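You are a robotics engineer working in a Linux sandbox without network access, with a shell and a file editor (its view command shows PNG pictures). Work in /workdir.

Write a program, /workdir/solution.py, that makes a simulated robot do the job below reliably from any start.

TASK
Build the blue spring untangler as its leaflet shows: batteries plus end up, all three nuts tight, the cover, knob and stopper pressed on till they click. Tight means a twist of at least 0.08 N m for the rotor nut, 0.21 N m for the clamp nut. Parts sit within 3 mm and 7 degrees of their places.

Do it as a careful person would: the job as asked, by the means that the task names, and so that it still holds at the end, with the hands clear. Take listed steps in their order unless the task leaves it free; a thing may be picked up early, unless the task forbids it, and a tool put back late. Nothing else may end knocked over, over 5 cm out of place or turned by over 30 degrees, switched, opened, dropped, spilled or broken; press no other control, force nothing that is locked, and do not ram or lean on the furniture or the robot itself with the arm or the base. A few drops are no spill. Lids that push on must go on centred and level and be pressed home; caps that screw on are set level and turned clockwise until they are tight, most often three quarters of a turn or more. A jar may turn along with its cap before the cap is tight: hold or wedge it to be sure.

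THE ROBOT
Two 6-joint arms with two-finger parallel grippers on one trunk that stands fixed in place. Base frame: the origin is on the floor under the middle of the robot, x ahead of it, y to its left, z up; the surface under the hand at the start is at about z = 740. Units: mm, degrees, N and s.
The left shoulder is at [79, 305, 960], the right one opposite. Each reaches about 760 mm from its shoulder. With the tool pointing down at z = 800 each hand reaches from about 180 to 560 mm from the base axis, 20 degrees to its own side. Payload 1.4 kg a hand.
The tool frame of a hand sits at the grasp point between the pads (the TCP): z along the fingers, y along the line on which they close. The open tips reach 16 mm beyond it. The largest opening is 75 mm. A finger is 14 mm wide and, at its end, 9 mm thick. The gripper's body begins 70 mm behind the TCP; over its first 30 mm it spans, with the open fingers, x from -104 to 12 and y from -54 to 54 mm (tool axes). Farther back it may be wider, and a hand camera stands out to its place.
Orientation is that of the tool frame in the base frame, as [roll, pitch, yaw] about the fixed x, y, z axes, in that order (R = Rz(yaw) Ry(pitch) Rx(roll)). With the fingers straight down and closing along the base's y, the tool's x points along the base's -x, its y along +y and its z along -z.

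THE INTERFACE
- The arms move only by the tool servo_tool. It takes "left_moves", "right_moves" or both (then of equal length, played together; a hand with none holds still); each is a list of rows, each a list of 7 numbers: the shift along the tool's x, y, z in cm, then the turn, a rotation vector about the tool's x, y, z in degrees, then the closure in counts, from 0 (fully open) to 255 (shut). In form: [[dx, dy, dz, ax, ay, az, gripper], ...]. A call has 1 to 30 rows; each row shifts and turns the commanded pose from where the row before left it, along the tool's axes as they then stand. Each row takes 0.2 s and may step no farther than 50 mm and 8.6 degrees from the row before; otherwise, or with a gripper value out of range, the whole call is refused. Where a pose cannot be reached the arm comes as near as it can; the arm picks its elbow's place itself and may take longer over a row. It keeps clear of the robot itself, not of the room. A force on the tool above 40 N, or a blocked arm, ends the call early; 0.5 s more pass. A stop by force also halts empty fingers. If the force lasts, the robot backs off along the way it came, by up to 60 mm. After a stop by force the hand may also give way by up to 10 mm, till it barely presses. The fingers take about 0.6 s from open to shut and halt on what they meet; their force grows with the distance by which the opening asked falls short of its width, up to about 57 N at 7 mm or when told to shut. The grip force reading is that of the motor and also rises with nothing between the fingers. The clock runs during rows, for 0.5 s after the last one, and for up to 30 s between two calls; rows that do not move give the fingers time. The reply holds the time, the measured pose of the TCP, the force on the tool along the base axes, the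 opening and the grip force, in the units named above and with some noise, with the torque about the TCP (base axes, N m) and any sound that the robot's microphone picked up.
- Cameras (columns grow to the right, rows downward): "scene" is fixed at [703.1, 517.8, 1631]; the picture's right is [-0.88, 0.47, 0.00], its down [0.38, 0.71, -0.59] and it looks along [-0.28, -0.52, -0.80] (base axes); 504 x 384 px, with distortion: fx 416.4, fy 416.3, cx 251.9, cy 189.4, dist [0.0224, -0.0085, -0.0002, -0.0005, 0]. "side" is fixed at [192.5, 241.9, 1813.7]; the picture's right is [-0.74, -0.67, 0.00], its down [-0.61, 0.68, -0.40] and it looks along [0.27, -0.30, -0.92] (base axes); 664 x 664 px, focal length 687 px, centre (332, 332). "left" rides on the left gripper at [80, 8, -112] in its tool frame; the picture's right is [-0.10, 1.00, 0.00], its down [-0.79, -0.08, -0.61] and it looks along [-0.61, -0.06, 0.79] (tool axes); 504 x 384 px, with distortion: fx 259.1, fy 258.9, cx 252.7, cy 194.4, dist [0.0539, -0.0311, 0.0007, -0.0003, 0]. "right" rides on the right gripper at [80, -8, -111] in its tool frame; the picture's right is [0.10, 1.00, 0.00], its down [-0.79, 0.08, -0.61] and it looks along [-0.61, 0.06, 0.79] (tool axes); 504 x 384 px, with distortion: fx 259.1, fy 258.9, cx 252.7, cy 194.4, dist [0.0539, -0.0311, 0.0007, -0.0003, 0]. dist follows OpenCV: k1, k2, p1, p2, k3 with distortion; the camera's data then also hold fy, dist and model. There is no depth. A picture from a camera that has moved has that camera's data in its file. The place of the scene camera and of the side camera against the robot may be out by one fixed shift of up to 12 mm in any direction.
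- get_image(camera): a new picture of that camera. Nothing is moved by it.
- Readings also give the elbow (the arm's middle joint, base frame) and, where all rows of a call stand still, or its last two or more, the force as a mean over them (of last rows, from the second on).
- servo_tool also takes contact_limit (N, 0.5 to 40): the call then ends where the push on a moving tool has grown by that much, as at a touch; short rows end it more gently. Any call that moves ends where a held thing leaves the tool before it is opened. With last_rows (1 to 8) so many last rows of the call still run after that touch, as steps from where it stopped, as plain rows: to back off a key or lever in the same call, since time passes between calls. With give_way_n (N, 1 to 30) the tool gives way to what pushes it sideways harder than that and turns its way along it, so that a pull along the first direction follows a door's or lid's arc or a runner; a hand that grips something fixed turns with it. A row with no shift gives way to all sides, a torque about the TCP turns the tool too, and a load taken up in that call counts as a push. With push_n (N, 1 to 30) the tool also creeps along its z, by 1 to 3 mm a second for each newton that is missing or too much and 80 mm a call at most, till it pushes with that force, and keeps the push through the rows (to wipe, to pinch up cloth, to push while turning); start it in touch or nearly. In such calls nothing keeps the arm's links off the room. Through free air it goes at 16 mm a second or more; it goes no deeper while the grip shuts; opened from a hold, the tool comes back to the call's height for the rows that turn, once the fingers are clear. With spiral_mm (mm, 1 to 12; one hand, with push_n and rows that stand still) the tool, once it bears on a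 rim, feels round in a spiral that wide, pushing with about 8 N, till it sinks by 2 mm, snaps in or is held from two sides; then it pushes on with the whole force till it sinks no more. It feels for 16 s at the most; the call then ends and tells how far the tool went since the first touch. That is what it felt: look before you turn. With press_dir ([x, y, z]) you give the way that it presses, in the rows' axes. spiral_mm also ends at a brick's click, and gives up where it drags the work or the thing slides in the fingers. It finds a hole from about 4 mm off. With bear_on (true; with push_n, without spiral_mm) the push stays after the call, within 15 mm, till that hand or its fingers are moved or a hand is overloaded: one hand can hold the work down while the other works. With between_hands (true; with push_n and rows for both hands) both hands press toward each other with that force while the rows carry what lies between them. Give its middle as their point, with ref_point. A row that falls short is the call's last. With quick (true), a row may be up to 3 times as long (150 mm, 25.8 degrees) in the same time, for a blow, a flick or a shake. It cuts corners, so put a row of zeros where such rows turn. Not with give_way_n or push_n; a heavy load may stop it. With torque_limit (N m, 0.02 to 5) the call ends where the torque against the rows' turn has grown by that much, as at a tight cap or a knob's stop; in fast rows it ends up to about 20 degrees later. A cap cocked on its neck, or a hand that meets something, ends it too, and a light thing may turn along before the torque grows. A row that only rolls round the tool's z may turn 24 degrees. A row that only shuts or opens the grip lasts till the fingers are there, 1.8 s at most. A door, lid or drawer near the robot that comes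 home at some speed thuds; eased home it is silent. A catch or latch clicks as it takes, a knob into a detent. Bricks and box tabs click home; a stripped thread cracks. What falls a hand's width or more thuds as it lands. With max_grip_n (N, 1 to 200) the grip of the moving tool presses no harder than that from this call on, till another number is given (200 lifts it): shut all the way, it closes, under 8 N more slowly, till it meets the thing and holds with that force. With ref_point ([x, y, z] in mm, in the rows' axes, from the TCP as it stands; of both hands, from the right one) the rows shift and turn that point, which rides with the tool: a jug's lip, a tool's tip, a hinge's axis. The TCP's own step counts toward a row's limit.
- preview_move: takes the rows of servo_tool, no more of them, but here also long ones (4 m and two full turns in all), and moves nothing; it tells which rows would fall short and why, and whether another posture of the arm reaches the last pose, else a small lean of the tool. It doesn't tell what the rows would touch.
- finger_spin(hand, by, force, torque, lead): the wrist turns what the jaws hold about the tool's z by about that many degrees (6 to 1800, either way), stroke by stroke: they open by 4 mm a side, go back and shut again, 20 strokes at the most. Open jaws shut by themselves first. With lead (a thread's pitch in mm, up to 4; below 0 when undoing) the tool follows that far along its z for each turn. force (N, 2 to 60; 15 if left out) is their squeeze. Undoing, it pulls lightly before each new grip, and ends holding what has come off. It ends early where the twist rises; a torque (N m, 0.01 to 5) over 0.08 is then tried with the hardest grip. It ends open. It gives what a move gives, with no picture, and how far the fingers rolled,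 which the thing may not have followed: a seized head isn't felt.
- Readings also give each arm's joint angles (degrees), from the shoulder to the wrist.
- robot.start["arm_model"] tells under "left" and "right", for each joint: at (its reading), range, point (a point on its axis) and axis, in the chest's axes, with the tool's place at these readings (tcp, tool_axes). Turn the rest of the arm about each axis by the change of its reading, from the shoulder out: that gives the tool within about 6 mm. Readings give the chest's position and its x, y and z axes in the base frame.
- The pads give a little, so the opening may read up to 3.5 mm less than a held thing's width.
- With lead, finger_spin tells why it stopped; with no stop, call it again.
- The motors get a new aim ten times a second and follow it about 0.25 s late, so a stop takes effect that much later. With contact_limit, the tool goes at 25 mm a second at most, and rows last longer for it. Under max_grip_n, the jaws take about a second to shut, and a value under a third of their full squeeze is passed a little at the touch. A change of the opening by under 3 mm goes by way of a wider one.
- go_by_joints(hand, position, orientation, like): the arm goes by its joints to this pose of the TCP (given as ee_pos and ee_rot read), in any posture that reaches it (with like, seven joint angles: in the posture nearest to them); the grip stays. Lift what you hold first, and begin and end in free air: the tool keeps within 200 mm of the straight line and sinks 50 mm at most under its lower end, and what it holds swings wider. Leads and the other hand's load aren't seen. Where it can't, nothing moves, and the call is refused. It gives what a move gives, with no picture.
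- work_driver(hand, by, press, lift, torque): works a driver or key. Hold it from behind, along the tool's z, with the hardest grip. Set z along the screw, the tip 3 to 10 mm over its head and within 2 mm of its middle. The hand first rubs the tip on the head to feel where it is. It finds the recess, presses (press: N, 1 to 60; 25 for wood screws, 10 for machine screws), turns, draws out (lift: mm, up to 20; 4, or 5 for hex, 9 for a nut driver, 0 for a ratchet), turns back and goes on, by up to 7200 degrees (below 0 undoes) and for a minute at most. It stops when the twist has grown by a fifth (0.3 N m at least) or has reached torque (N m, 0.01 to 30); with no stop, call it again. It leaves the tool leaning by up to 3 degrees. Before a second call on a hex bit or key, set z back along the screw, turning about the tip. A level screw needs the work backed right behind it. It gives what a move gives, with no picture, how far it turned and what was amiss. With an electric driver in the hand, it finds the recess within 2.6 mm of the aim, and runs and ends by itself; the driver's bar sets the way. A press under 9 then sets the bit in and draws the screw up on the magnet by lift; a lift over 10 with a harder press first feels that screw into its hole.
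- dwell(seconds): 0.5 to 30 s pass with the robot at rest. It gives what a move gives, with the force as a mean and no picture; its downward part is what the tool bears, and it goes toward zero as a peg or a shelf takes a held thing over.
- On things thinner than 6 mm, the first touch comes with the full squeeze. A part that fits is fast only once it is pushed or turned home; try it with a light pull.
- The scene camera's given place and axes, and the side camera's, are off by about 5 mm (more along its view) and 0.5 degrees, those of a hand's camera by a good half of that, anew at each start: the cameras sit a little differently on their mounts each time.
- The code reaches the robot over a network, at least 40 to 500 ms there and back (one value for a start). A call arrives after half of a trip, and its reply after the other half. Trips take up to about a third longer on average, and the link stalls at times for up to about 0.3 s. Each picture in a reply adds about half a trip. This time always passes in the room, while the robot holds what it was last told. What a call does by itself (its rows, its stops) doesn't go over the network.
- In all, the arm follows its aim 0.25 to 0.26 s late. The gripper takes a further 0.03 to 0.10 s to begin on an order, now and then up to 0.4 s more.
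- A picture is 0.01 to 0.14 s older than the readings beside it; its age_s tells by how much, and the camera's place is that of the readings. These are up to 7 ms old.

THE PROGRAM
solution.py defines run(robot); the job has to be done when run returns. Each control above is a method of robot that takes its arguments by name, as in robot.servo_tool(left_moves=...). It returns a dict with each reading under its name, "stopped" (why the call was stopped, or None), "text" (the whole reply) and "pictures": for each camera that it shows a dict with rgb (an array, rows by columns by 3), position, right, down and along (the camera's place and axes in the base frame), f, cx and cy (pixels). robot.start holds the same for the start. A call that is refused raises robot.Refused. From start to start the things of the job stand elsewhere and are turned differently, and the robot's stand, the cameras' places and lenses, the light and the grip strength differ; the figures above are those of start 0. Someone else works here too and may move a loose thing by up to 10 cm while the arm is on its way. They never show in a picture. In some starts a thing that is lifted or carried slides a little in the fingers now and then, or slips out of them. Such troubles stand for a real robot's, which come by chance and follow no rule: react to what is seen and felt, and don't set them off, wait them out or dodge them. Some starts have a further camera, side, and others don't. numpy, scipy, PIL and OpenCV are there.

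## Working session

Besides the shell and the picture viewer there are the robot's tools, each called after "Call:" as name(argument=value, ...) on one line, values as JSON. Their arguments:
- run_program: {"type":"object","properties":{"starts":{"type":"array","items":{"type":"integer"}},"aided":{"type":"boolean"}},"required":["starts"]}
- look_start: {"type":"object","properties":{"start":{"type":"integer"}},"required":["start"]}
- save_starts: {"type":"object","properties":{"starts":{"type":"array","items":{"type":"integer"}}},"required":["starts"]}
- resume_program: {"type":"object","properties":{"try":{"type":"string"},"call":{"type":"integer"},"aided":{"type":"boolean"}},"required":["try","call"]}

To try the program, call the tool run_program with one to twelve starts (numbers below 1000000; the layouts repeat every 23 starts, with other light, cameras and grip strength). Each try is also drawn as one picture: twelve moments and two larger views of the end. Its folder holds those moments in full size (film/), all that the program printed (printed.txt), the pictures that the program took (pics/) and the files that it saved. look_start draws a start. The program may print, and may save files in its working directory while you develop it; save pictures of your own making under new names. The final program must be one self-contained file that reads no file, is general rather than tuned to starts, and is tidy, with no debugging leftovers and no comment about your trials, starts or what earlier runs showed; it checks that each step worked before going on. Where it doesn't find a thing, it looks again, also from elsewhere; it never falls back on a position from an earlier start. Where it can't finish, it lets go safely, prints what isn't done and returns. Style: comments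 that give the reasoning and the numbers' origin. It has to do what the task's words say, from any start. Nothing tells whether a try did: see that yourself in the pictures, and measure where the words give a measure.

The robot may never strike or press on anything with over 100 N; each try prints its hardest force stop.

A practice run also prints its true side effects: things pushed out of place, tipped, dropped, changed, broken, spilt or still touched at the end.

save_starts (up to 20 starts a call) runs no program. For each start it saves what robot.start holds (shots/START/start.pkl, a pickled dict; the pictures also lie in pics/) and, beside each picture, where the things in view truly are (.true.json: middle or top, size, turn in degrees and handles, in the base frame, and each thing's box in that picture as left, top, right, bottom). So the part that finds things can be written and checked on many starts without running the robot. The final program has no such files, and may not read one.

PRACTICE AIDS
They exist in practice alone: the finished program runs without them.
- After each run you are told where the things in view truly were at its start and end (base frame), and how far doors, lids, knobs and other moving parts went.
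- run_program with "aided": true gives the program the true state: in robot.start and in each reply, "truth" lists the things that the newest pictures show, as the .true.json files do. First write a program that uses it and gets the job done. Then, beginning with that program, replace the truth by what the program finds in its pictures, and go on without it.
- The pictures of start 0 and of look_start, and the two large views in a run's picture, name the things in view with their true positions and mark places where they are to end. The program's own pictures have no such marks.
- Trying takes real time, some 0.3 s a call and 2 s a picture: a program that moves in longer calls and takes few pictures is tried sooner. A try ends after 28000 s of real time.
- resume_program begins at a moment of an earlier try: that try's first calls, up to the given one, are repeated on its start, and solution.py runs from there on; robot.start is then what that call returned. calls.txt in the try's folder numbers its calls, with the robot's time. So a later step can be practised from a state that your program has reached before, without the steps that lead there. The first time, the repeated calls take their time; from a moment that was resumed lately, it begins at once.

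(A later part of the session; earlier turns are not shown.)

```bash
cd /workdir && cat src/1_geometry.py src/2_shapes.py
```

```text
"""Build the spring untangler with two soft arms, guided by the two hand cameras.

The arms read their own pose some millimetres and degrees wrong, while the parts fit with about half a
millimetre to spare. So whatever matters is measured in pictures: shapes of the base, the parts and the
fingers are laid on the edges that a camera sees, and one Kalman filter keeps what that tells about the
arms and the part in hand. One hand works; the other looks on from the side, which gives the depth that
the working hand's camera lacks. Units: mm, degrees, N. Poses are 4 x 4 matrices in the robot's base frame.
"""
import copy
import math

import cv2
import numpy as np
from scipy.spatial import cKDTree
from scipy.spatial.transform import Rotation

TABLE = 740.0


class Setback(Exception):
    """Something did not go as planned; the step is to be taken up anew from what can be seen."""


class Hopeless(Exception):
    """The job can't be finished."""


# ---------------------------------------------------------------- poses

def spin(axis, degrees):
    a, i, j = np.radians(degrees), (axis + 1) % 3, (axis + 2) % 3
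    T = np.zeros(np.shape(a) + (4, 4))
    T[..., axis, axis] = T[..., 3, 3] = 1
    T[..., i, i] = T[..., j, j] = np.cos(a)
    T[..., j, i], T[..., i, j] = np.sin(a), -np.sin(a)
    return T


def Rx(degrees):
    return spin(0, degrees)


def Ry(degrees):
    return spin(1, degrees)


def Rz(degrees):
    return spin(2, degrees)


def shift(x, y, z):
    return pose(np.eye(3), (x, y, z))


def up(z):
    return shift(0, 0, z)


def pose(R, p):
    T = np.eye(4)
    T[:3, :3], T[:3, 3] = R, p
    return T


def inv(T):
    return pose(T[:3, :3].T, -T[:3, :3].T @ T[:3, 3])


def move(T, P):
    return np.asarray(P) @ T[:3, :3].T + T[:3, 3]


def twist(x):
    """Pose from a shift (mm) and a rotation vector (rad)."""
    return pose(cv2.Rodrigues(np.array(x[3:], float))[0], x[:3])


def untwist(T):
    return np.concatenate([T[:3, 3], cv2.Rodrigues(T[:3, :3])[0][:, 0]])


def adjoint(T):
    """Takes a twist from the frame T to the frame that T is given in."""
    R = T[:3, :3]
    return np.block([[R, np.cross(T[:3, 3], R.T).T], [np.zeros((3, 3)), R]])


def spread(mm, degrees):
    """Covariance of a twist whose six errors are independent."""
    return np.diag(np.r_[np.ones(3) * mm, np.radians(np.ones(3) * degrees)] ** 2)


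def norm(v):
    return np.linalg.norm(v, axis=-1)


def unit(v):
    return v / (norm(v)[..., None] + 1e-12)


def wrap(degrees, period=360):
    return (degrees + period / 2) % period - period / 2


def bearing(v):
    return math.degrees(math.atan2(v[1], v[0]))


def lean(T):
    """Angle between the pose's z and the vertical."""
    return math.degrees(math.acos(np.clip(T[2, 2], -1, 1)))


# ---------------------------------------------------------------- the arm's links
# Lengths and ranges are those of robot.start["arm_model"]. The six joints that move are, in this order:
# shoulder yaw, shoulder pitch, elbow, wrist pitch, wrist side tilt, roll.

DOWN = Ry(180)
UPPER_ARM, FOREARM = 264.0, math.hypot(245, 60)
STRAIGHT = math.degrees(math.atan2(60, 245))
LOWEST = np.array([-148, -88, STRAIGHT, -88, -88, -118])
HIGHEST = np.array([148, 118, 175, 88, 88, 118])
AXES = (2, 1, 1, 1, 0, 2)
LINKS = (np.eye(4), shift(20, 0, 0), up(264) @ Ry(-90), shift(245, 0, 60) @ Ry(-90), up(-74), np.eye(4))
TOOL = shift(-44, 0, -166.3) @ DOWN


def shoulder(side):
    """side is 1 for the left arm and -1 for the right."""
    return np.array([60.0, 300.0 * side, 960.0])


def chain(side, q):
    """Frames of the six joints and of the tool."""
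    frames = [shift(*shoulder(side))]
    for link, axis, angle in zip(LINKS, AXES, q):
        frames.append(frames[-1] @ link @ spin(axis, angle))
    return frames[1:] + [frames[-1] @ TOOL]


def forward(side, q):
    return chain(side, q)[-1]


def backward(side, T):
    """Joint angles (elbow up) for one tool pose or a stack of them.

    An arm that is too short by up to 10 mm points at the pose with its elbow bent by 5 degrees; beyond that, NaN.
    """
    F = T @ inv(TOOL)
    W = F[..., :3, 3] - shoulder(side)
    yaw = np.degrees(np.arctan2(W[..., 1], W[..., 0]))
    M = Rz(-yaw) @ F
    pitch = np.arctan2(M[..., 0, 2], M[..., 2, 2])
    r, z = norm(W[..., :2]) - 20 + 74 * np.sin(pitch), W[..., 2] + 74 * np.cos(pitch)
    c = (r * r + z * z - UPPER_ARM ** 2 - FOREARM ** 2) / (2 * UPPER_ARM * FOREARM)
    c = np.where((c > -1) & (c < 1.075), np.minimum(c, 0.996), np.nan)
    bend = np.arccos(c)
    upper = np.degrees(np.arctan2(r, z) - np.arctan2(FOREARM * np.sin(bend), UPPER_ARM + FOREARM * c))
    elbow = np.degrees(bend) + STRAIGHT
    return np.stack([yaw, upper, elbow, 180 + np.degrees(pitch) - upper - elbow,
                     -np.degrees(np.arcsin(np.clip(M[..., 1, 2], -1, 1))),
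                     np.degrees(np.arctan2(M[..., 1, 0], M[..., 1, 1]))], -1)


def jacobian(side, q, point):
    """Shift of a point that rides with the tool (mm) and turn of the tool (rad) per radian of each joint."""
    frames = chain(side, q)
    axes = np.array([F[:3, axis] for F, axis in zip(frames, AXES)])
    return np.vstack([np.cross(axes, point - np.array(frames)[:6, :3, 3]).T, axes.T])


def strain(q):
    """Cost of a posture: infinite beyond the joints' ends, and rising near them and as the elbow straightens."""
    room = np.minimum(q - LOWEST, HIGHEST - q)
    cost = ((np.maximum([12, 12, 45, 12, 25, 25] - room, 0) / [6, 6, 15, 6, 12, 12]) ** 2).sum(-1)
    return np.where((room > [3, 3, 12, 3, 3, 3]).all(-1), cost + (q[..., 4] / 60) ** 2, np.inf)


# ---------------------------------------------------------------- meshes

class Mesh:
    """Triangles (for what hides what), edges (for what shows in a picture) and points (for what is in the way).

    A piece is (corners, triangles) or (corners, triangles, tone); tone is its brightness against the
    other pieces: 0 where that can't be told, as on bright steel, and -1 where only the outline is known.
    """

    def __init__(self, *pieces):
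        first = np.cumsum([0] + [len(p[0]) for p in pieces])
        self.V = np.vstack([p[0] for p in pieces])
        F = np.vstack([p[1] + n for p, n in zip(pieces, first)])
        tone = np.concatenate([np.full(len(p[1]), p[2] if len(p) > 2 else 1.0) for p in pieces])
        N = np.cross(self.V[F[:, 1]] - self.V[F[:, 0]], self.V[F[:, 2]] - self.V[F[:, 0]])
        real = norm(N) > 1e-6
        self.F, self.N, self.tone, self.stuff = F[real], unit(N[real]), tone[real], np.zeros(real.sum(), int)
        sides = {}
        for k, (a, b, c) in enumerate(self.F.tolist()):
            for pair in ((a, b), (b, c), (c, a)):
                sides.setdefault(tuple(sorted(pair)), []).append(k)
        E = np.array([pair + tuple(faces) for pair, faces in sides.items() if len(faces) == 2])
        bend = (self.N[E[:, 2]] * self.N[E[:, 3]]).sum(1)
        self.E, self.crease = E[bend < 0.99995], bend[bend < 0.99995] < 0.6

    def at(self, T):
        other = copy.copy(self)
        other.V, other.N = move(T, self.V), self.N @ T[:3, :3].T
        return other

    def __add__(self, other):
        both, v, f = copy.copy(self), len(self.V), len(self.F)
        for name, offset in dict(V=0, F=v, N=0, tone=0, stuff=self.stuff.max() + 1, E=[v, v, f, f]).items():
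            setattr(both, name, np.concatenate([getattr(self, name), getattr(other, name) + offset]))
        both.crease = np.concatenate([self.crease, other.crease])
        return both

    def points(self, step):
        """Points on the surface about step apart; corners and edges come first, so thinning keeps them."""
        A, B = self.V[self.E[:, 0]], self.V[self.E[:, 1]]
        tri, rng = self.V[self.F], np.random.default_rng(0)
        area = norm(np.cross(tri[:, 1] - tri[:, 0], tri[:, 2] - tri[:, 0])) / 2
        e = rng.choice(len(A), int(3 * norm(B - A).sum() / step), p=norm(B - A) / norm(B - A).sum())
        f = rng.choice(len(tri), int(4 * area.sum() / step ** 2), p=area / area.sum())
        P = np.vstack([self.V, A[e] + (B - A)[e] * rng.random((len(e), 1)),
                       np.einsum('ni,nij->nj', rng.dirichlet([1, 1, 1], len(f)), tri[f])])
        return P[np.unique(np.floor(P / step) @ [1, 1e3, 1e6], return_index=True)[1]]


def loft(rings, closed=True, tube=False):
    """Skin over rings that run anticlockwise, from the bottom up the outside."""
    m, n, F = len(rings), len(rings[0]), []
    for i in range(m if tube else m - 1):
        for j in range(n if closed else n - 1):
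            a, b, c, d = i * n + j, i * n + (j + 1) % n, (i + 1) % m * n + (j + 1) % n, (i + 1) % m * n + j
            F += [(a, b, c), (a, c, d)]
    if not tube:
        for j in range(1, n - 1):
            F += [(0, j + 1, j), ((m - 1) * n, (m - 1) * n + j, (m - 1) * n + j + 1)]
    elif not closed:
        for i in range(1, m - 1):
            F += [(0, i * n, (i + 1) * n), (n - 1, (i + 2) * n - 1, (i + 1) * n - 1)]
    return np.vstack(rings).astype(float), np.array(F)


def lathe(profile, at=(0, 0), tube=False, n=32, arc=None):
    """A profile of (radius, height) turned about an upright axis."""
    a = np.radians(np.linspace(*arc, n) if arc else np.arange(n) * 360 / n)
    rings = [np.c_[at[0] + r * np.cos(a), at[1] + r * np.sin(a), np.full(n, z)] for r, z in profile]
    return loft(rings, not arc, tube)


def block(x0, x1, y0, y1, profile, corner=0.0, tube=False):
    """A rectangle swept along a profile of (inset, height), with round corners if asked."""
    rings = []
    for inset, z in profile:
        r = max(corner - inset, 0.05) if corner else 0.0
        rings.append([(x - sx * (inset + r) + r * math.cos(a), y - sy * (inset + r) + r * math.sin(a), z)
                      for k, (x, y, sx, sy) in enumerate(((x1, y1, 1, 1), (x0, y1, -1, 1),
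                                                          (x0, y0, -1, -1), (x1, y0, 1, -1)))
                      for a in (np.radians(90 * k + np.linspace(0, 90, 4)) if corner else [0.0])])
    return loft(rings, True, tube)


def box(x0, x1, y0, y1, z0, z1):
    return block(x0, x1, y0, y1, [(0, z0), (0, z1)])


def soft_box(x0, x1, y0, y1, z0, z1, radius):
    """A box whose upright and upper edges are rounded."""
    top = [(radius * (1 - math.cos(a)), z1 - radius * (1 - math.sin(a))) for a in np.radians([0, 30, 60, 90])]
    return block(x0, x1, y0, y1, [(0, z0)] + top, radius)


def frame(x, y, a, b, z0, z1, wall):
    """A wall round a rectangle of half sides a and b, with a 1 mm lead-in."""
    return block(x - a, x + a, y - b, y + b, [(0, z0), (0, z1), (wall - 1, z1), (wall, z1 - 1), (wall, z0)], tube=True)


def rod(radius, z0, z1, at=(0, 0), n=16):
    return lathe([(radius, z0), (radius, z1 - 0.8), (radius - 0.8, z1)], at, n=n)


def ring(outer, inner, z0, z1, at=(0, 0), n=32, arc=None):
    return lathe([(outer, z0), (outer, z1), (inner + 0.6, z1), (inner, z1 - 0.6), (inner, z0)], at, True, n, arc)


def toned(tone, piece):
    return piece + (tone,)


def placed(T, piece):
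    return move(T, piece[0]), piece[1]


# ---------------------------------------------------------------- the kit
# All sizes were measured by fitting these shapes to pictures of the kit. The base's frame lies on the
# table under the rotor's shaft, with x toward the leaflet; a part's frame lies in the middle of its
# underside and is turned like the base's once the part is in.

CELLS, KNOB, CUP, CHUTE, POST, SOCKET = (4.4, 102.3), (-81.5, 94.2), -90.2, -49.0, 45.0, 16.0
DECK, HOUSING = 10.0, 55.9

BASE = Mesh(soft_box(-118, 44.7, -65.8, 132.4, 0, DECK, 1.5),
            soft_box(-59.4, 37.4, -58, 58, DECK, HOUSING, 4.1),
            soft_box(-104.2, -58, 70.2, 119.8, DECK, 28.5, 4.9),
            toned(0, rod(2.6, 28.5, 37.9, KNOB, 12)),
            block(-32.4, 41.2, 81.5, 123.3, [(0, DECK), (0, 35.6), (4.5, 35.6), (4.5, DECK)], tube=True),
            toned(0.35, frame(*CELLS, 32.3, 16.4, DECK, 42.7, 2.6)),
            toned(0.35, box(2.9, 5.9, 89.8, 115, DECK, 42.2)),
            frame(CUP, 0, 24.7, 26.7, DECK, 14.8, 3.4),
            frame(CHUTE, 0, 8.5, 11.6, HOUSING, 63.2, 3.5),
            toned(0, rod(3.8, HOUSING, 141.9, (0, POST))),
            toned(0, rod(3.8, HOUSING, 141.9, (0, -POST))),
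            toned(0, block(-3.8, 3.8, -5.4, 5.4, [(0, HOUSING), (0, 73.7), (1, 74.7)])),
            toned(0, rod(2.8, 74.7, 86.8, n=12)),
            ring(31.9, 27.3, HOUSING, 63.5, n=28, arc=(-150, 150)))

# What else stands on the bench, in the base's frame: the bench top, the stretch of it where the parts
# lie, the parts' wooden tray, and (drawn large) the twine, the spools and the next kit.
BENCH, AREA, TRAY = (-262, 300, -430, 420), (-275, 240, -415, 435), (-193, -59, -250, -106)
TRAY_TOP = 9.0
FURNITURE = Mesh(box(*TRAY, 0, TRAY_TOP + 1), lathe([(58, 0), (58, 60)], (258, 338), n=16),
                 box(230, 320, -520, -205, 0, 90), box(-140, 110, -600, -440, 0, 130))
LEAFLET, LEAFLET_PLACE = Mesh(placed(Ry(22), box(0, 4, -205, 205, 0, 330))), shift(118, 35, 0)


class Kind:
    """A sort of part: its shape, its colour, and how it may be held and may lie.

    fold: how many turns about z leave it the same (0: all). zone: the heights between which pads find a hold.
    floor: the fingers stay above this. widths: how wide it is for each heading of the hand (degrees from the
    part's x) that finds a hold; one number if all do. rests: how it can lie besides standing.
    flat: how far from its middle a flat side still gives a hold. bare: above this height it is bare metal.
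    """

    def __init__(self, name, colour, fold, zone, floor, widths, rests, *pieces, flat=0, bare=99):
        self.name, self.colour, self.fold, self.zone, self.floor, self.flat = name, colour, fold, zone, floor, flat
        self.widths = widths if isinstance(widths, dict) else dict.fromkeys(range(0, 360, 10), widths)
        self.mesh = Mesh(*pieces)
        self.points, self.bare = self.mesh.points(3), bare
        self.height, self.radius = self.mesh.V[:, 2].max(), norm(self.mesh.V[:, :2]).max()
        self.middle = np.array([0, 0, self.height / 2])
        self.rests = [self.resting(R) for R in (np.eye(4),) + rests]

    def painted(self, T):
        """Which faces show the kind's colour; the upright faces of steel mirror the table."""
        return self.mesh.N @ T[2, :3] > 0.5 if self.colour == 'steel' else self.mesh.V[self.mesh.F, 2].min(1) < self.bare

    def resting(self, R):
        """The part turned by R, with its middle over the origin and its lowest point level with that."""
        x, y, _ = move(R, self.middle)
        return shift(-x, -y, -move(R, self.mesh.V)[:, 2].min()) @ R


def oblong(across_y, across_x):
    return {0: across_y, 90: across_x, 180: across_y, 270: across_x}


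SIDE, OVER = Ry(90), Ry(180)
SLOPE = shift(-0.7, 0, 13.2) @ Ry(-6.2)
CELL = Kind('battery', 'green', 0, (33, 47), 35, 25.2, (SIDE, OVER),
            toned(0.5, lathe([(11.8, 0), (12.6, 0.8), (12.6, 37.2)])),
            rod(12.62, 37.2, 48.3, n=32), lathe([(3.2, 48.3), (3.2, 50)], n=12), bare=37)
DIAL = Kind('speed knob', 'yellow', 0, (3, 15.5), 3, 25.6, (SIDE,),
            lathe([(12.7, 0), (12.7, 15.8), (11.2, 17.3)]))
COVER = Kind('battery cover', 'dark', 2, (6, 26), 8, {0: 39.8, 180: 39.8}, (Rx(90),),
             box(-36.5, 36.5, -19.9, 19.9, 0, 27.3), flat=28)
SPACER = Kind('spacer', 'yellow', 0, (1, 9.5), 2, 23.6, (),
              ring(11.7, 7.2, 0, 9.9))
ROTOR = Kind('rotor', 'light', 2, (1, 8.5), 2, 45.5, (),
             lathe([(22.75, 0), (22.75, 8.9)], n=48), toned(0.4, box(-4.1, 4.1, -5.4, 5.4, 8.9, 8.95)),
             ring(7.1, 4.4, 8.9, 15.8, (0, SOCKET), 20), ring(7.1, 4.4, 8.9, 15.8, (0, -SOCKET), 20))
ROTOR_NUT = Kind('rotor nut', 'steel', 0, (8, 17.5), 8.5, 17.8, (SIDE, OVER),
                 toned(0.7, lathe([(6.3, 0), (6.3, 7.6)], n=20)), ring(8.9, 2.6, 7.6, 18, n=24))
PEG = Kind('peg', 'red', 0, (21, 31), 20.5, 8.4, (SIDE,),
           lathe([(3.1, 0), (4.15, 1.1), (4.15, 31), (3.1, 32.1)], n=20))
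BIN = Kind('cup', 'purple', 2, (16, 35), 14, oblong(46, 42), (SIDE, Rx(90), OVER),
           block(-21, 21, -23, 23, [(0, 0), (0, 36.5), (2.9, 36.5), (2.9, 2)], 5.3, True), box(-18, 18, -20, 20, 0, 2), flat=10)
DRUM = Kind('drum', 'yellow', 1, (38, 58), 38, 54, (),
            lathe([(27, 0), (27, 59.6), (23.5, 59.6), (23.5, 0)], tube=True, n=48), box(-32, -23.5, -12.5, 12.5, 0, 6.3),
            toned(0, lathe([(27.05, 18.4), (27.05, 35.5), (23.45, 35.5), (23.45, 18.4)], tube=True, n=9, arc=(151, 209))))
SLIDE = Kind('chute', 'steel', 1, (14, 25), 13, oblong(26.3, 44), (Rx(69), Rx(-69), OVER),
             placed(SLOPE, box(-21.5, 21.5, -13.2, -9.8, 0, 12)), placed(SLOPE, box(-21.5, 21.5, 9.8, 13.2, 0, 12)),
             placed(SLOPE, box(-21.5, 21.5, -9.8, 9.8, 0, 1.7)), box(-4.8, 4.8, -8.1, 8.1, 0, 14))
PLATE = Kind('plate', 'light', 2, (1, 8.5), 2, 56, (),
             ring(28, 10, 0, 8.9, n=48), ring(11.2, 4, 0, 8.9, (0, POST), 24), ring(11.2, 4, 0, 8.9, (0, -POST), 24),
             box(-9.2, 9.2, 24, 39, 0, 8.9), box(-9.2, 9.2, -39, -24, 0, 8.9))
CLAMP_NUT = Kind('clamp nut', 'dark', 0, (5, 16.3), 4, 28, (SIDE, OVER),
                 lathe([(9, 0), (9, 4.6)], n=24), lathe([(13.5, 4.6), (13.5, 16.7)]),
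                 toned(0.3, lathe([(3.85, 16.7), (3.85, 16.75)], n=16)))
HOPPER = Kind('hopper', 'red', 0, (32.5, 41.5), 26, 46.7, (Ry(68), OVER),
              lathe([(8.6, 0), (9.5, 1), (9.5, 7.8), (13.4, 7.8), (13.4, 12), (12.4, 12), (23.35, 32), (23.35, 42),
                     (20.2, 42), (20.2, 32), (6.6, 12), (6.6, 0)], tube=True, n=40))
STOPPER = Kind('stopper', 'dark', 0, (14, 25), 11, 14.8, (),
               lathe([(19.6, 0), (19.6, 6)]), lathe([(23.5, 6), (23.5, 9)], n=48), lathe([(6.4, 9), (7.6, 25.3)], n=24))


# ---------------------------------------------------------------- the hand
# A finger's cross sections as the hand's camera shows them: (z, front x, back x, thickness), in the tool's frame.

FINGER = ((-56, 9.7, -77, 22.8), (-35, 6.6, -44.3, 16.9), (-12, 6.9, -26.3, 7), (7, 6.2, -13.3, 4), (16.1, 5.9, -6.8, 2.5))
FINGERS = [Mesh(toned(-1, loft([np.array([(a, s * 0.4, z), (a, s * (0.4 + t), z), (b, s * (0.4 + t / 2), z), (b, s * 0.4, z)])[::s]
                                for z, a, b, t in FINGER]))) for s in (1, -1)]
PALM = Mesh(box(-104, 12, -56, 56, -100, -56), lathe([(32, -200), (32, -100)], (-44, 0), n=10),
            box(12, 92, -20, 20, -125, -98))
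# To the touch the hand is larger than it looks. Felt out with a rod, a finger is a stair of boxes; then come
# the body, the motor and the camera. Each is (x0, x1, y0, y1, z0, z1), a finger's with y counted from its pad.
STAIR = np.array([(-7, 7, 0, 9, 4, 16), (-31, 7, 0, 11.5, -14.5, 4), (-52, 7, 0, 17.5, -34.5, -14.5), (-81, 10, 0, 25, -54, -34.5)])
BODY = np.array([(-112, 12, -56, 56, -100, -54), (-76, -12, -32, 32, -200, -100), (12, 92, -20, 20, -124, -100)])
# the forearm and the wrist, drawn large, in the frames of the elbow and the wrist's pitch
FOREARM_MESH, WRIST_MESH = Mesh(box(0, 290, -42, 42, 15, 100)), Mesh(box(-50, 50, -55, 55, -110, 40))
# the robot's own slab under the shoulders, as the fixed cameras show it
SLAB = Mesh(box(100, 184, -435, 435, 838, 884))
# besides the tips, these can be lowest
HAND_CORNERS = np.array([(x0, y, z1) for x0, *_, z1 in STAIR[1:] for y in (-45, 45)] + list(Mesh(*[box(*b) for b in BODY]).V))


def fingers(width):
    return FINGERS[0].at(shift(0, width / 2, 0)) + FINGERS[1].at(shift(0, -width / 2, 0))


def hand_gap(P, width):
    """Distance from the hand to the nearest of the points P (tool frame); negative if one lies inside."""
    P, least = P[(np.abs(P - [-10, 0, -92]) < [130, 95, 140]).all(1)], 30.0
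    P[:, 1] = np.abs(P[:, 1])
    for solid in np.vstack([STAIR + np.array([0, 0, 1, 1, 0, 0]) * width / 2, BODY]):
        gaps = np.maximum(solid[::2] - P, P - solid[1::2])
        gaps = gaps[gaps.max(1) < least]
        least = (norm(np.maximum(gaps, 0)) + np.minimum(gaps.max(1), 0)).min(initial=least)
    return least
```

```bash
cd /workdir && cat src/3_vision.py src/4_arms.py
```

```text
# ---------------------------------------------------------------- laying shapes on pictures

def camera_pose(picture):
    u, _, v = np.linalg.svd(np.c_[picture['right'], picture['down'], picture['along']])
    return pose(u @ v, picture['position'])


class View:
    """One picture with its lens. T is the camera's pose; hidden marks the pixels that are not to be used."""

    def __init__(self, picture):
        self.rgb, self.T = picture['rgb'], camera_pose(picture)
        self.f = np.array([picture['f'], picture.get('fy', picture['f'])])
        self.c = np.array([picture['cx'], picture['cy']])
        self.dist = np.array(picture.get('dist', np.zeros(5)), float)
        self.size = np.array(self.rgb.shape[1::-1])
        self.hidden = np.zeros(self.rgb.shape[:2], np.uint8)
        # the root evens out edges in light and in shade; differences of hue count double
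        root = np.sqrt(cv2.GaussianBlur(self.rgb.astype(np.float32), (0, 0), 0.55) + 8) * 12
        grey = root.mean(2, keepdims=True)
        self.img = grey * 0.7 + (root - grey) * 1.6

    def pixel(self, P):
        """Pixels of points given in the camera's frame."""
        depth = np.maximum(P[..., 2], 1.0)
        x, y = P[..., 0] / depth, P[..., 1] / depth
        k1, k2, p1, p2, k3 = self.dist
        r = np.minimum(x * x + y * y, 2.0)
        g = 1 + r * (k1 + r * (k2 + r * k3))
        return np.stack([x * g + 2 * p1 * x * y + p2 * (r + 2 * x * x),
                         y * g + p1 * (r + 2 * y * y) + 2 * p2 * x * y], -1) * self.f + self.c

    def rays(self, uv):
        """Directions in the camera's frame through pixels."""
        uv = np.atleast_2d(uv).astype(float)
        d = np.c_[(uv - self.c) / self.f, np.ones(len(uv))]
        for _ in range(3):
            d[:, :2] += (uv - self.pixel(d * 100)) / self.f
        return d

    def on_plane(self, uv, z):
        d = self.rays(uv) @ self.T[:3, :3].T
        return self.T[:3, 3] + d * ((z - self.T[2, 3]) / np.minimum(d[:, 2], -1e-3))[:, None]

    def free(self, uv):
        u, v = np.clip(uv + 0.5, 0, self.size - 1).astype(int).T
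        return ((uv > 2) & (uv < self.size - 3)).all(1) & (self.hidden[v, u] == 0)

    def outline(self, mesh, grow=0, values=1):
        """Mask of a mesh given in the camera's frame, grown by so many pixels; each face may have its own value."""
        mask, values, depth = np.zeros_like(self.hidden), np.ones(len(mesh.F), int) * values, mesh.V[mesh.F, 2]
        corners = np.clip(self.pixel(mesh.V) * 16, -1e5, 1e5).round().astype(np.int32)[mesh.F]
        faces = np.flatnonzero(((mesh.N * mesh.V[mesh.F[:, 0]]).sum(1) < 0) & (depth > 5).all(1))
        for k in faces[np.argsort(-depth[faces].mean(1))]:
            cv2.fillConvexPoly(mask, corners[k], int(values[k]), 8, 4)
        return cv2.dilate(mask, cv2.getStructuringElement(cv2.MORPH_ELLIPSE, (2 * grow + 1,) * 2)) if grow else mask


def sample(img, uv):
    uv = uv.astype(np.float32)
    return cv2.remap(img, uv[..., 0], uv[..., 1], cv2.INTER_LINEAR, borderMode=cv2.BORDER_REPLICATE)


class Scene:
    """The triangles of a mesh (camera frame) that face the camera, ready for rays."""

    def __init__(self, mesh):
        tri = mesh.V[mesh.F]
        self.faces = np.flatnonzero(((mesh.N * tri[:, 0]).sum(1) < 0) & (tri[..., 2] > 5).all(1))
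        tri, self.N = tri[self.faces], mesh.N[self.faces]
        self.offset, flat = (self.N * tri[:, 0]).sum(1), tri[..., :2] / tri[..., 2:]
        self.low, self.high = flat.min(1), flat.max(1)
        self.sides = np.cross(tri, np.roll(tri, -1, 1)).transpose(1, 2, 0).astype(np.float32)

    def cast(self, P):
        """For rays through the points P: the first face met (-1: none) and how far along that is (1: at P)."""
        face, far, flat = np.full(len(P), -1), np.full(len(P), np.inf), P[:, :2] / P[:, 2:]
        for rows in np.array_split(np.argsort(flat[:, 0]), 1 + len(P) // 150) if len(P) else ():
            near = np.flatnonzero(((self.high > flat[rows].min(0)) & (self.low < flat[rows].max(0))).all(1))
            i, k = np.nonzero((P[rows].astype(np.float32) @ self.sides[..., near] <= 0).all(0))
            i, k = rows[i], near[k]
            t = self.offset[k] / np.minimum((P[i] * self.N[k]).sum(1), -1e-9)
            order = np.argsort(-t)
            face[i[order]], far[i[order]] = self.faces[k[order]], t[order]
        return face, far


class Edges:
    """The points on a mesh's edges that the camera sees, with the brighter side where that is known.

    T is the mesh's pose in the camera's frame, others a Scene of what else is there, step the spacing in pixels.
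    """

    def __init__(self, view, mesh, T, others=None, step=3.0):
        seen = mesh.at(T)
        front = (seen.N * seen.V[seen.F[:, 0]]).sum(1) < 0
        left, right = front[mesh.E[:, 2]], front[mesh.E[:, 3]]
        A, B = seen.V[mesh.E[(left != right) | (left & right & mesh.crease), :2].T]
        length = np.minimum(norm(view.pixel(A) - view.pixel(B)), 600) * (np.minimum(A[:, 2], B[:, 2]) > 20)
        at = np.arange(step / 2, length.sum(), step)
        k = np.searchsorted(np.cumsum(length), at)
        C = B[k] + (A - B)[k] * ((np.cumsum(length)[k] - at) / length[k])[:, None]
        own, ok = Scene(seen), view.free(view.pixel(C))
        ok[ok] = (1 - own.cast(C[ok])[1]) * norm(C[ok]) < 0.6
        C = C[ok]
        self.P, self.along = move(inv(T), C), unit((B - A)[k[ok]] @ T[:3, :3])
        uv, n, _ = self.frame(view, T)

        def beside(pixels):
            return view.rays(np.vstack([uv + pixels * n, uv - pixels * n])) * np.tile(C[:, 2:], (2, 1))

        # light comes from above: a level face is about twice as bright as an upright one of the same stuff
        face = own.cast(beside(0.7))[0].reshape(2, -1)
        level = seen.N[face] @ view.T[2, :3]
        a, b = mesh.tone[face] * (0.5 + 0.5 * np.clip(level, -0.4, 1))
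        inner = (face >= 0).all(0) & (mesh.stuff[face[0]] == mesh.stuff[face[1]])
        clear = np.abs(a - b) > 0.2 * np.maximum(a, b)
        self.sign = np.sign(a - b) * (inner & clear & (a * b > 0))
        self.weight = np.select([~inner, a < 0, a * b == 0, clear, level.max(0) > 0.9], [1, 0, 0.6, 1, 0], 0.3)
        if others:
            # close beside something that stands in front, it is that thing's edge that would be found
            self.weight *= ((1 - others.cast(beside(1.8))[1].reshape(2, -1)) * C[:, 2] < 2.5).all(0)
        self.__dict__ = {name: column[self.weight > 0] for name, column in vars(self).items()}

    def frame(self, view, T):
        """Pixels, the edges' normals in the picture, and the shift along them per mm of the mesh's axes."""
        C = move(T, self.P)
        uv = view.pixel(C)
        G = np.stack([view.pixel(C + 0.1 * axis) - uv for axis in T[:3, :3].T], 2) * 10
        n = unit(np.einsum('nij,nj->ni', G, self.along))[:, ::-1] * [-1, 1]
        return uv, n, np.einsum('ni,nij->nj', n, G)

    def peaks(self, view, uv, n, reach):
        """Along each normal: the offsets (px) of the sharpest changes of colour, and their strengths."""
        s = np.arange(-reach - 1, reach + 1.01, 0.5)
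        line = uv[:, None] + s[None, :, None] * n[:, None]
        profile = sum(sample(view.img, line + k * (n[:, None, ::-1] * [1, -1])) for k in (-1.2, 0, 1.2)) / 3
        step = profile[:, 2:] - profile[:, :-2]
        g = norm(step) * (step.sum(2) * self.sign[:, None] >= 0)
        a, b, c = g[:, :-2], g[:, 1:-1], g[:, 2:]
        peak = (b > a) & (b >= c)
        return s[2:-2] + 0.25 * (a - c) / np.minimum(a - 2 * b + c, -1e-6) * peak, b * peak


class Fit:
    """The pose T of a mesh in the camera's frame that lays its edges on the picture's.

    expected and doubt (a covariance) say where it should be; the search begins at start, sigmas pixels wide.
    H is the information that the picture gave, count the number of edge points, share the part of them that
    found an edge, and proof that share with weak edges counting less.
    """

    def __init__(self, view, mesh, expected, doubt, others=None, start=None, sigmas=(3, 2, 1.2, 0.7), step=3.0):
        self.T, self.H = expected if start is None else start, np.zeros((6, 6))
        self.share = self.proof = self.count = 0
        prior = np.linalg.inv(doubt)
        for turn, sigma in enumerate(sigmas):
            if turn % 2 == 0:
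                edges = Edges(view, mesh, self.T, others, step)
            if len(edges.P) < 8:
                return
            uv, n, G = edges.frame(view, self.T)
            where, power = edges.peaks(view, uv, n, math.ceil(2.5 * sigma))
            like = power ** 2 / (power ** 2 + 25) * np.sqrt(power / 10)
            J, gap, x = np.c_[G, np.cross(edges.P, G)], untwist(inv(expected) @ self.T), np.zeros(6)
            for k in range(5):
                miss = where - (J @ x)[:, None]
                w = like * np.exp(-0.5 * (miss / (sigma * (1 - 0.08 * k))) ** 2)
                mass = w.sum(1)
                # neighbouring points err together, hence one pixel for each and not the 0.3 that they scatter
                weight = mass / (mass + 0.3) * edges.weight * step / 3 / max(sigma, 1.0)
                H = J.T @ (J * weight[:, None])
                x += np.linalg.solve(H + prior, J.T @ (weight * (w * miss).sum(1) / (mass + 1e-9)) - prior @ (gap + x))
            self.T = self.T @ twist(x)
        found = (power * (np.abs(miss) < 0.9)).max(1)
        self.H, self.count = H, len(found)
        self.share = np.average(found > 2.5, weights=edges.weight)
        self.proof = np.average(found ** 2 / (found ** 2 + 16), weights=edges.weight)


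def best_shift(view, mesh, T, reach, others=None):
    """The pose T as seen with the camera turned (by up to reach px) so that most edges lie on edges of their direction."""
    edges = Edges(view, mesh, T, others, 4.0)
    if len(edges.P) < 8:
        return T
    if not hasattr(view, 'steep'):
        soft = cv2.GaussianBlur(view.img, (0, 0), 0.8)
        gx, gy = cv2.Sobel(soft, -1, 1, 0, scale=0.125), cv2.Sobel(soft, -1, 0, 1, scale=0.125)
        g = [norm(gx * math.cos(a) + gy * math.sin(a)) for a in np.arange(8) * math.pi / 8]
        g = [np.maximum(g[k] - g[k - 4], 0) for k in range(8)]
        view.steep = np.array([cv2.GaussianBlur(x / (x + 4) * (view.hidden == 0), (0, 0), 1.0) for x in g], np.float32)
    uv, n, _ = edges.frame(view, T)
    padded, side = np.pad(view.steep, ((0, 0), (reach, reach), (reach, reach))), 2 * reach + 1
    score = np.zeros((side, side), np.float32)
    for k, (u, v) in zip(np.round(np.arctan2(n[:, 1], n[:, 0]) / (math.pi / 8)).astype(int) % 8, uv.round().astype(int)):
        score += padded[k, v:v + side, u:u + side]
    v, u = np.unravel_index(np.argmax(score), score.shape)
    a, b = unit(view.rays([uv.mean(0), uv.mean(0) + (u - reach, v - reach)]))
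    return twist(np.r_[0, 0, 0, np.cross(a, b)]) @ T


# ---------------------------------------------------------------- what is believed

class Estimate:
    """A pose T, and how its twist depends (J) on the errors of the belief."""

    def __init__(self, T, J):
        self.T, self.J = T, J

    def __matmul__(self, other):
        T, J = (other.T, other.J) if isinstance(other, Estimate) else (other, 0)
        return Estimate(self.T @ T, adjoint(inv(T)) @ self.J + J)

    def inv(self):
        return Estimate(inv(self.T), -adjoint(self.T) @ self.J)


class Belief:
    """A Kalman filter over named values, each of them a pose or six angles."""

    def __init__(self, *names):
        self.rows = {name: slice(6 * k, 6 * k + 6) for k, name in enumerate(names)}
        self.value, self.P = dict.fromkeys(names, np.eye(4)), np.zeros((6 * len(names),) * 2)

    def __getitem__(self, name):
        return Estimate(self.value[name], np.eye(len(self.P))[self.rows[name]])

    def base(self):
        return self.value['base']

    def blur(self, name, doubt, keep=1.0):
        rows = self.rows[name]
        self.P[rows] *= keep
        self.P[:, rows] *= keep
        self.P[rows, rows] += doubt

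    def reset(self, name, value, doubt):
        self.value[name] = value
        self.blur(name, doubt, 0.0)

    def doubt(self, estimate):
        return estimate.J @ self.P @ estimate.J.T

    def learn(self, predict, fit, doubt):
        """Take in a fit that began from predict() with this doubt; large corrections need a second pass."""
        J, done = predict().J, np.zeros(len(self.P))
        gain = self.P @ J.T @ np.linalg.inv(doubt)
        for _ in range(3):
            change = gain @ (untwist(inv(predict().T) @ fit.T) + J @ done) - done
            done += change
            for name, rows in self.rows.items():
                old = self.value[name]
                self.value[name] = old + np.degrees(change[rows]) if old.ndim == 1 else old @ twist(change[rows])
        self.P -= self.P @ J.T @ np.linalg.solve(np.eye(6) + fit.H @ doubt, fit.H @ J @ self.P)
        self.P = (self.P + self.P.T) / 2


# ---------------------------------------------------------------- an arm

class Arm:
    """Moves one arm by its joints. q are the joint angles as read, aim the pose last asked for.

    The joints are springs with friction; STIFFNESS (N mm per radian) and STICK (degrees that a joint stays behind)
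    were measured on the robot. Shaking the aim to and fro by a little more than STICK frees them.
    The belief holds the arm's errors: it reads its joints wrong by fixed offsets, its camera sits a little off
    on the hand (mount), and what is left over (play) changes as the arm moves.
    """

    STIFFNESS = np.array([80e3, 80e3, 80e3, 10e3, 10e3, 10e3])
    STICK = np.array([0.26, 0.82, -0.55, 0.6, 0.55, 0.45])
    DYING = (1.8, 1.8, 1.7, 1.6, 1.5, 1.35, 1.2, 1.05, 0)
    PLAY = spread(0.8, 0.25)
    FINGER = Mesh(*[box(*b) for b in STAIR]).points(11)
    CLOUDS = (FINGER, FINGER * [1, -1, 1], Mesh(*[box(*b) for b in BODY]).points(18), FOREARM_MESH.points(35), WRIST_MESH.points(30))

    def __init__(self, robot, belief, hand):
        self.robot, self.belief, self.hand, self.side = robot, belief, hand, 1 if hand == 'left' else -1
        self.opening, self.squeeze, self.aim, self.sag, self.q, self.heard = 75, 200, None, np.zeros(6), None, ''
        self.note(robot.start)
        self.lens = inv(self.reading(robot.start)) @ camera_pose(robot.start['pictures'][hand])
        belief.reset((hand, 'offsets'), np.zeros(6), np.diag(np.radians([1, 1, 1, 2.5, 2.5, 2.5]) ** 2))
        belief.reset((hand, 'mount'), np.eye(4), spread(3, 0.35))
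        belief.reset((hand, 'play'), np.eye(4), self.PLAY)

    def reading(self, reply):
        return pose(Rotation.from_euler('xyz', reply[self.hand + '_ee_rot'], degrees=True).as_matrix(), reply[self.hand + '_ee_pos'])

    def note(self, reply):
        self.reply, self.width = reply, reply[self.hand + '_width']
        self.heard += str(reply.get('heard') or '')
        self.arrive(self.reading(reply))

    def arrive(self, T):
        """What was known of the play fades over about 120 mm or 25 degrees; the shoulder's yaw has backlash besides."""
        q = backward(self.side, T)
        if np.isnan(q).any():
            return
        if self.q is not None:
            step, name = untwist(inv(forward(self.side, self.q)) @ T), (self.hand, 'play')
            keep = math.exp(-norm(step[:3]) / 120 - math.degrees(norm(step[3:])) / 25)
            slack = self.tool().J[:, self.belief.rows[self.hand, 'offsets']][:, 0] * math.radians(min(abs(q[0] - self.q[0]), 0.15))
            self.belief.value[name] = twist(keep * untwist(self.belief.value[name]))
            self.belief.blur(name, (1 - keep ** 2) * self.PLAY + np.outer(slack, slack), keep)
        self.q = q

    def tool(self, q=None):
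        """Where the tool truly is, now or at the reading q."""
        offsets = self.belief[self.hand, 'offsets']
        true = (self.q if q is None else q) + offsets.T
        T = forward(self.side, true)
        J = np.kron(np.eye(2), T[:3, :3].T) @ jacobian(self.side, true, T[:3, 3])
        return Estimate(T, J @ offsets.J) @ self.belief[self.hand, 'play']

    def camera(self, q=None):
        return self.tool(q) @ self.lens @ self.belief[self.hand, 'mount']

    def joints(self, T):
        """The readings at which the tool truly has the pose (or poses) T."""
        return backward(self.side, T @ inv(self.belief.value[self.hand, 'play'])) - self.belief.value[self.hand, 'offsets']

    def frames(self, q):
        frames = chain(self.side, q + self.belief.value[self.hand, 'offsets'])
        return frames[-1] @ self.belief.value[self.hand, 'play'], frames[2], frames[3]

    def mesh(self, q=None):
        tool, elbow, wrist = self.frames(self.q if q is None else q)
        return (fingers(self.width) + PALM).at(tool) + FOREARM_MESH.at(elbow) + WRIST_MESH.at(wrist)

    def points(self, q=None):
        tool, elbow, wrist = self.frames(self.q if q is None else q)
        jaw = shift(0, self.width / 2, 0)
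        return np.vstack([move(T, cloud) for T, cloud in zip((tool @ jaw, tool @ inv(jaw), tool, elbow, wrist), self.CLOUDS)])

    def view(self):
        view = View(self.robot.get_image(camera=self.hand)['pictures'][self.hand])
        self.arrive(view.T @ inv(self.lens))
        view.arm, view.q, view.T = self, self.q, self.camera().T
        return view

    def take_aim(self):
        """Rows count from the last aim, which is not known at the start nor after a stop: set it to where the arm is."""
        self.aim = forward(self.side, self.q)
        q, s = self.q, self.side
        self.note(self.robot.go_by_joints(hand=self.hand, position=self.aim[:3, 3].tolist(),
                                          orientation=Rotation.from_matrix(self.aim[:3, :3]).as_euler('xyz', degrees=True).tolist(),
                                          like=[-s * q[0], q[1], 0, q[2], q[3], 90 + s * q[4], s * q[5]]))

    def send(self, way, pace=1.0, **options):
        """Aim at these joint angles in turn, a row or more for each; pace 1 is 40 mm or 8 degrees a row."""
        if self.aim is None:
            self.take_aim()
        aims, last = [], backward(self.side, self.aim)
        for q in way:
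            far = max(norm(jacobian(self.side, x, forward(self.side, x)[:3, 3])[:3] @ np.radians(q - last)) for x in (last, q))
            turn = max(norm(jacobian(self.side, x, 0)[3:] @ (q - last)) for x in (last, q))
            n = max(math.ceil(max(far / 40, turn / 7.5, np.abs(q - last).max() / 10) / pace), 1)
            aims += [forward(self.side, last + (q - last) * k / n) for k in range(1, n + 1)]
            last = q
        steps = [untwist(inv(a) @ b) for a, b in zip([self.aim] + aims, aims)]
        rows = [np.r_[x[:3] / 10, np.degrees(x[3:])].round(5).tolist() + [round(255 * (1 - self.opening / 75))] for x in steps]
        for first in range(0, len(rows), 30):
            self.note(self.robot.servo_tool(**{self.hand + '_moves': rows[first:first + 30]}, max_grip_n=self.squeeze, **options))
            trouble = self.reply['stopped'] or 'would meet' in self.reply['text'] and 'it would meet the robot'
            if trouble:
                self.aim = None
                raise Setback(f'the {self.hand} arm was stopped: {trouble}')
            self.aim = aims[:first + 30][-1]

    def shaken(self, way, strengths):
        """The shoulder's friction grows with its load, by about a third from a middling to a full reach."""
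        stick = self.STICK * [1, np.clip(0.7 + way[-1][1] / 80, 0.8, 1.35), 1, 1, 1, 1]
        return [q + stick * strength * (-1) ** k for k, (q, strength) in enumerate(zip(way, strengths))]

    def miss(self, q, upright=0.4):
        """How far the tool is from where it would be at the reading q (mm); height counts by the factor upright."""
        return norm((forward(self.side, q) - forward(self.side, self.q))[:3, 3] * [1, 1, upright])

    def settle(self, q, within, via=(), pace=1.0, upright=0.4):
        """Come to rest at the reading q, in free air.

        Each try scatters by 0.7 mm sideways and up to 3 mm in height; the mean of what is missing, as under a
        part's weight, is added to the aim.
        """
        for attempt in range(4):
            self.send([x + self.sag for x in list(via) + self.shaken([q] * 9, self.DYING)], pace)
            via, self.sag = (), np.clip(self.sag + (q - self.q) / (2 + attempt / 2), -1.2, 1.2)
            if self.miss(q, upright) < within * (1 + attempt / 6):
                return
        if self.miss(q) > within + 4:
            self.aim = None
            raise Setback(f'the {self.hand} arm does not get where it is sent')

    def line(self, T, step=8.0):
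        """Readings along the straight way from here to the tool pose T."""
        here = self.tool().T
        x = untwist(inv(here) @ T)
        n = math.ceil(max(norm(x[:3]), 150 * norm(x[3:])) / step + 1e-6)
        way = self.joints(np.array([here @ twist(x * k / n) for k in range(1, n + 1)]))
        if not np.isfinite(way).all():
            raise Setback('out of reach')
        return way

    def glide(self, T, within, step=8.0, upright=0.4):
        """Straight to the tool pose T, shaking on the way so that friction doesn't bend the line."""
        way = self.line(T, step)
        self.settle(way[-1], within, self.shaken(way, [1.4] * (len(way) - 1)), upright=upright)

    def grip(self, opening, squeeze=200):
        self.opening, self.squeeze = opening, squeeze
        if self.aim is None:
            self.take_aim()
        self.send([backward(self.side, self.aim)])

    def straining(self, force, point):
        """How far the aim must lie beyond a posture for the arm to push with this force at this point."""
        return np.degrees(jacobian(self.side, self.q, point)[:3].T @ force / self.STIFFNESS)

    def bear(self, T, point, forces, radii=0.0):
        """Go straight down to the tool pose T, then push down at the point with these forces, a row for each.

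        Meanwhile the aim circles at these radii. An aim that simply lay deeper would push the part outward as well.
        """
        turn, radii = np.arange(len(forces)) * 0.75, radii * np.ones(len(forces))
        round_ = self.joints(np.array([shift(r * math.cos(a), r * math.sin(a), 0) @ T for r, a in zip(radii, turn)]))
        way = np.vstack([self.line(T, 4), round_ + np.outer(forces, self.straining([0, 0, -1], point))])
        self.send(self.shaken(way + self.sag, [1.4] * (len(way) - 1) + [0]), 0.9)
```

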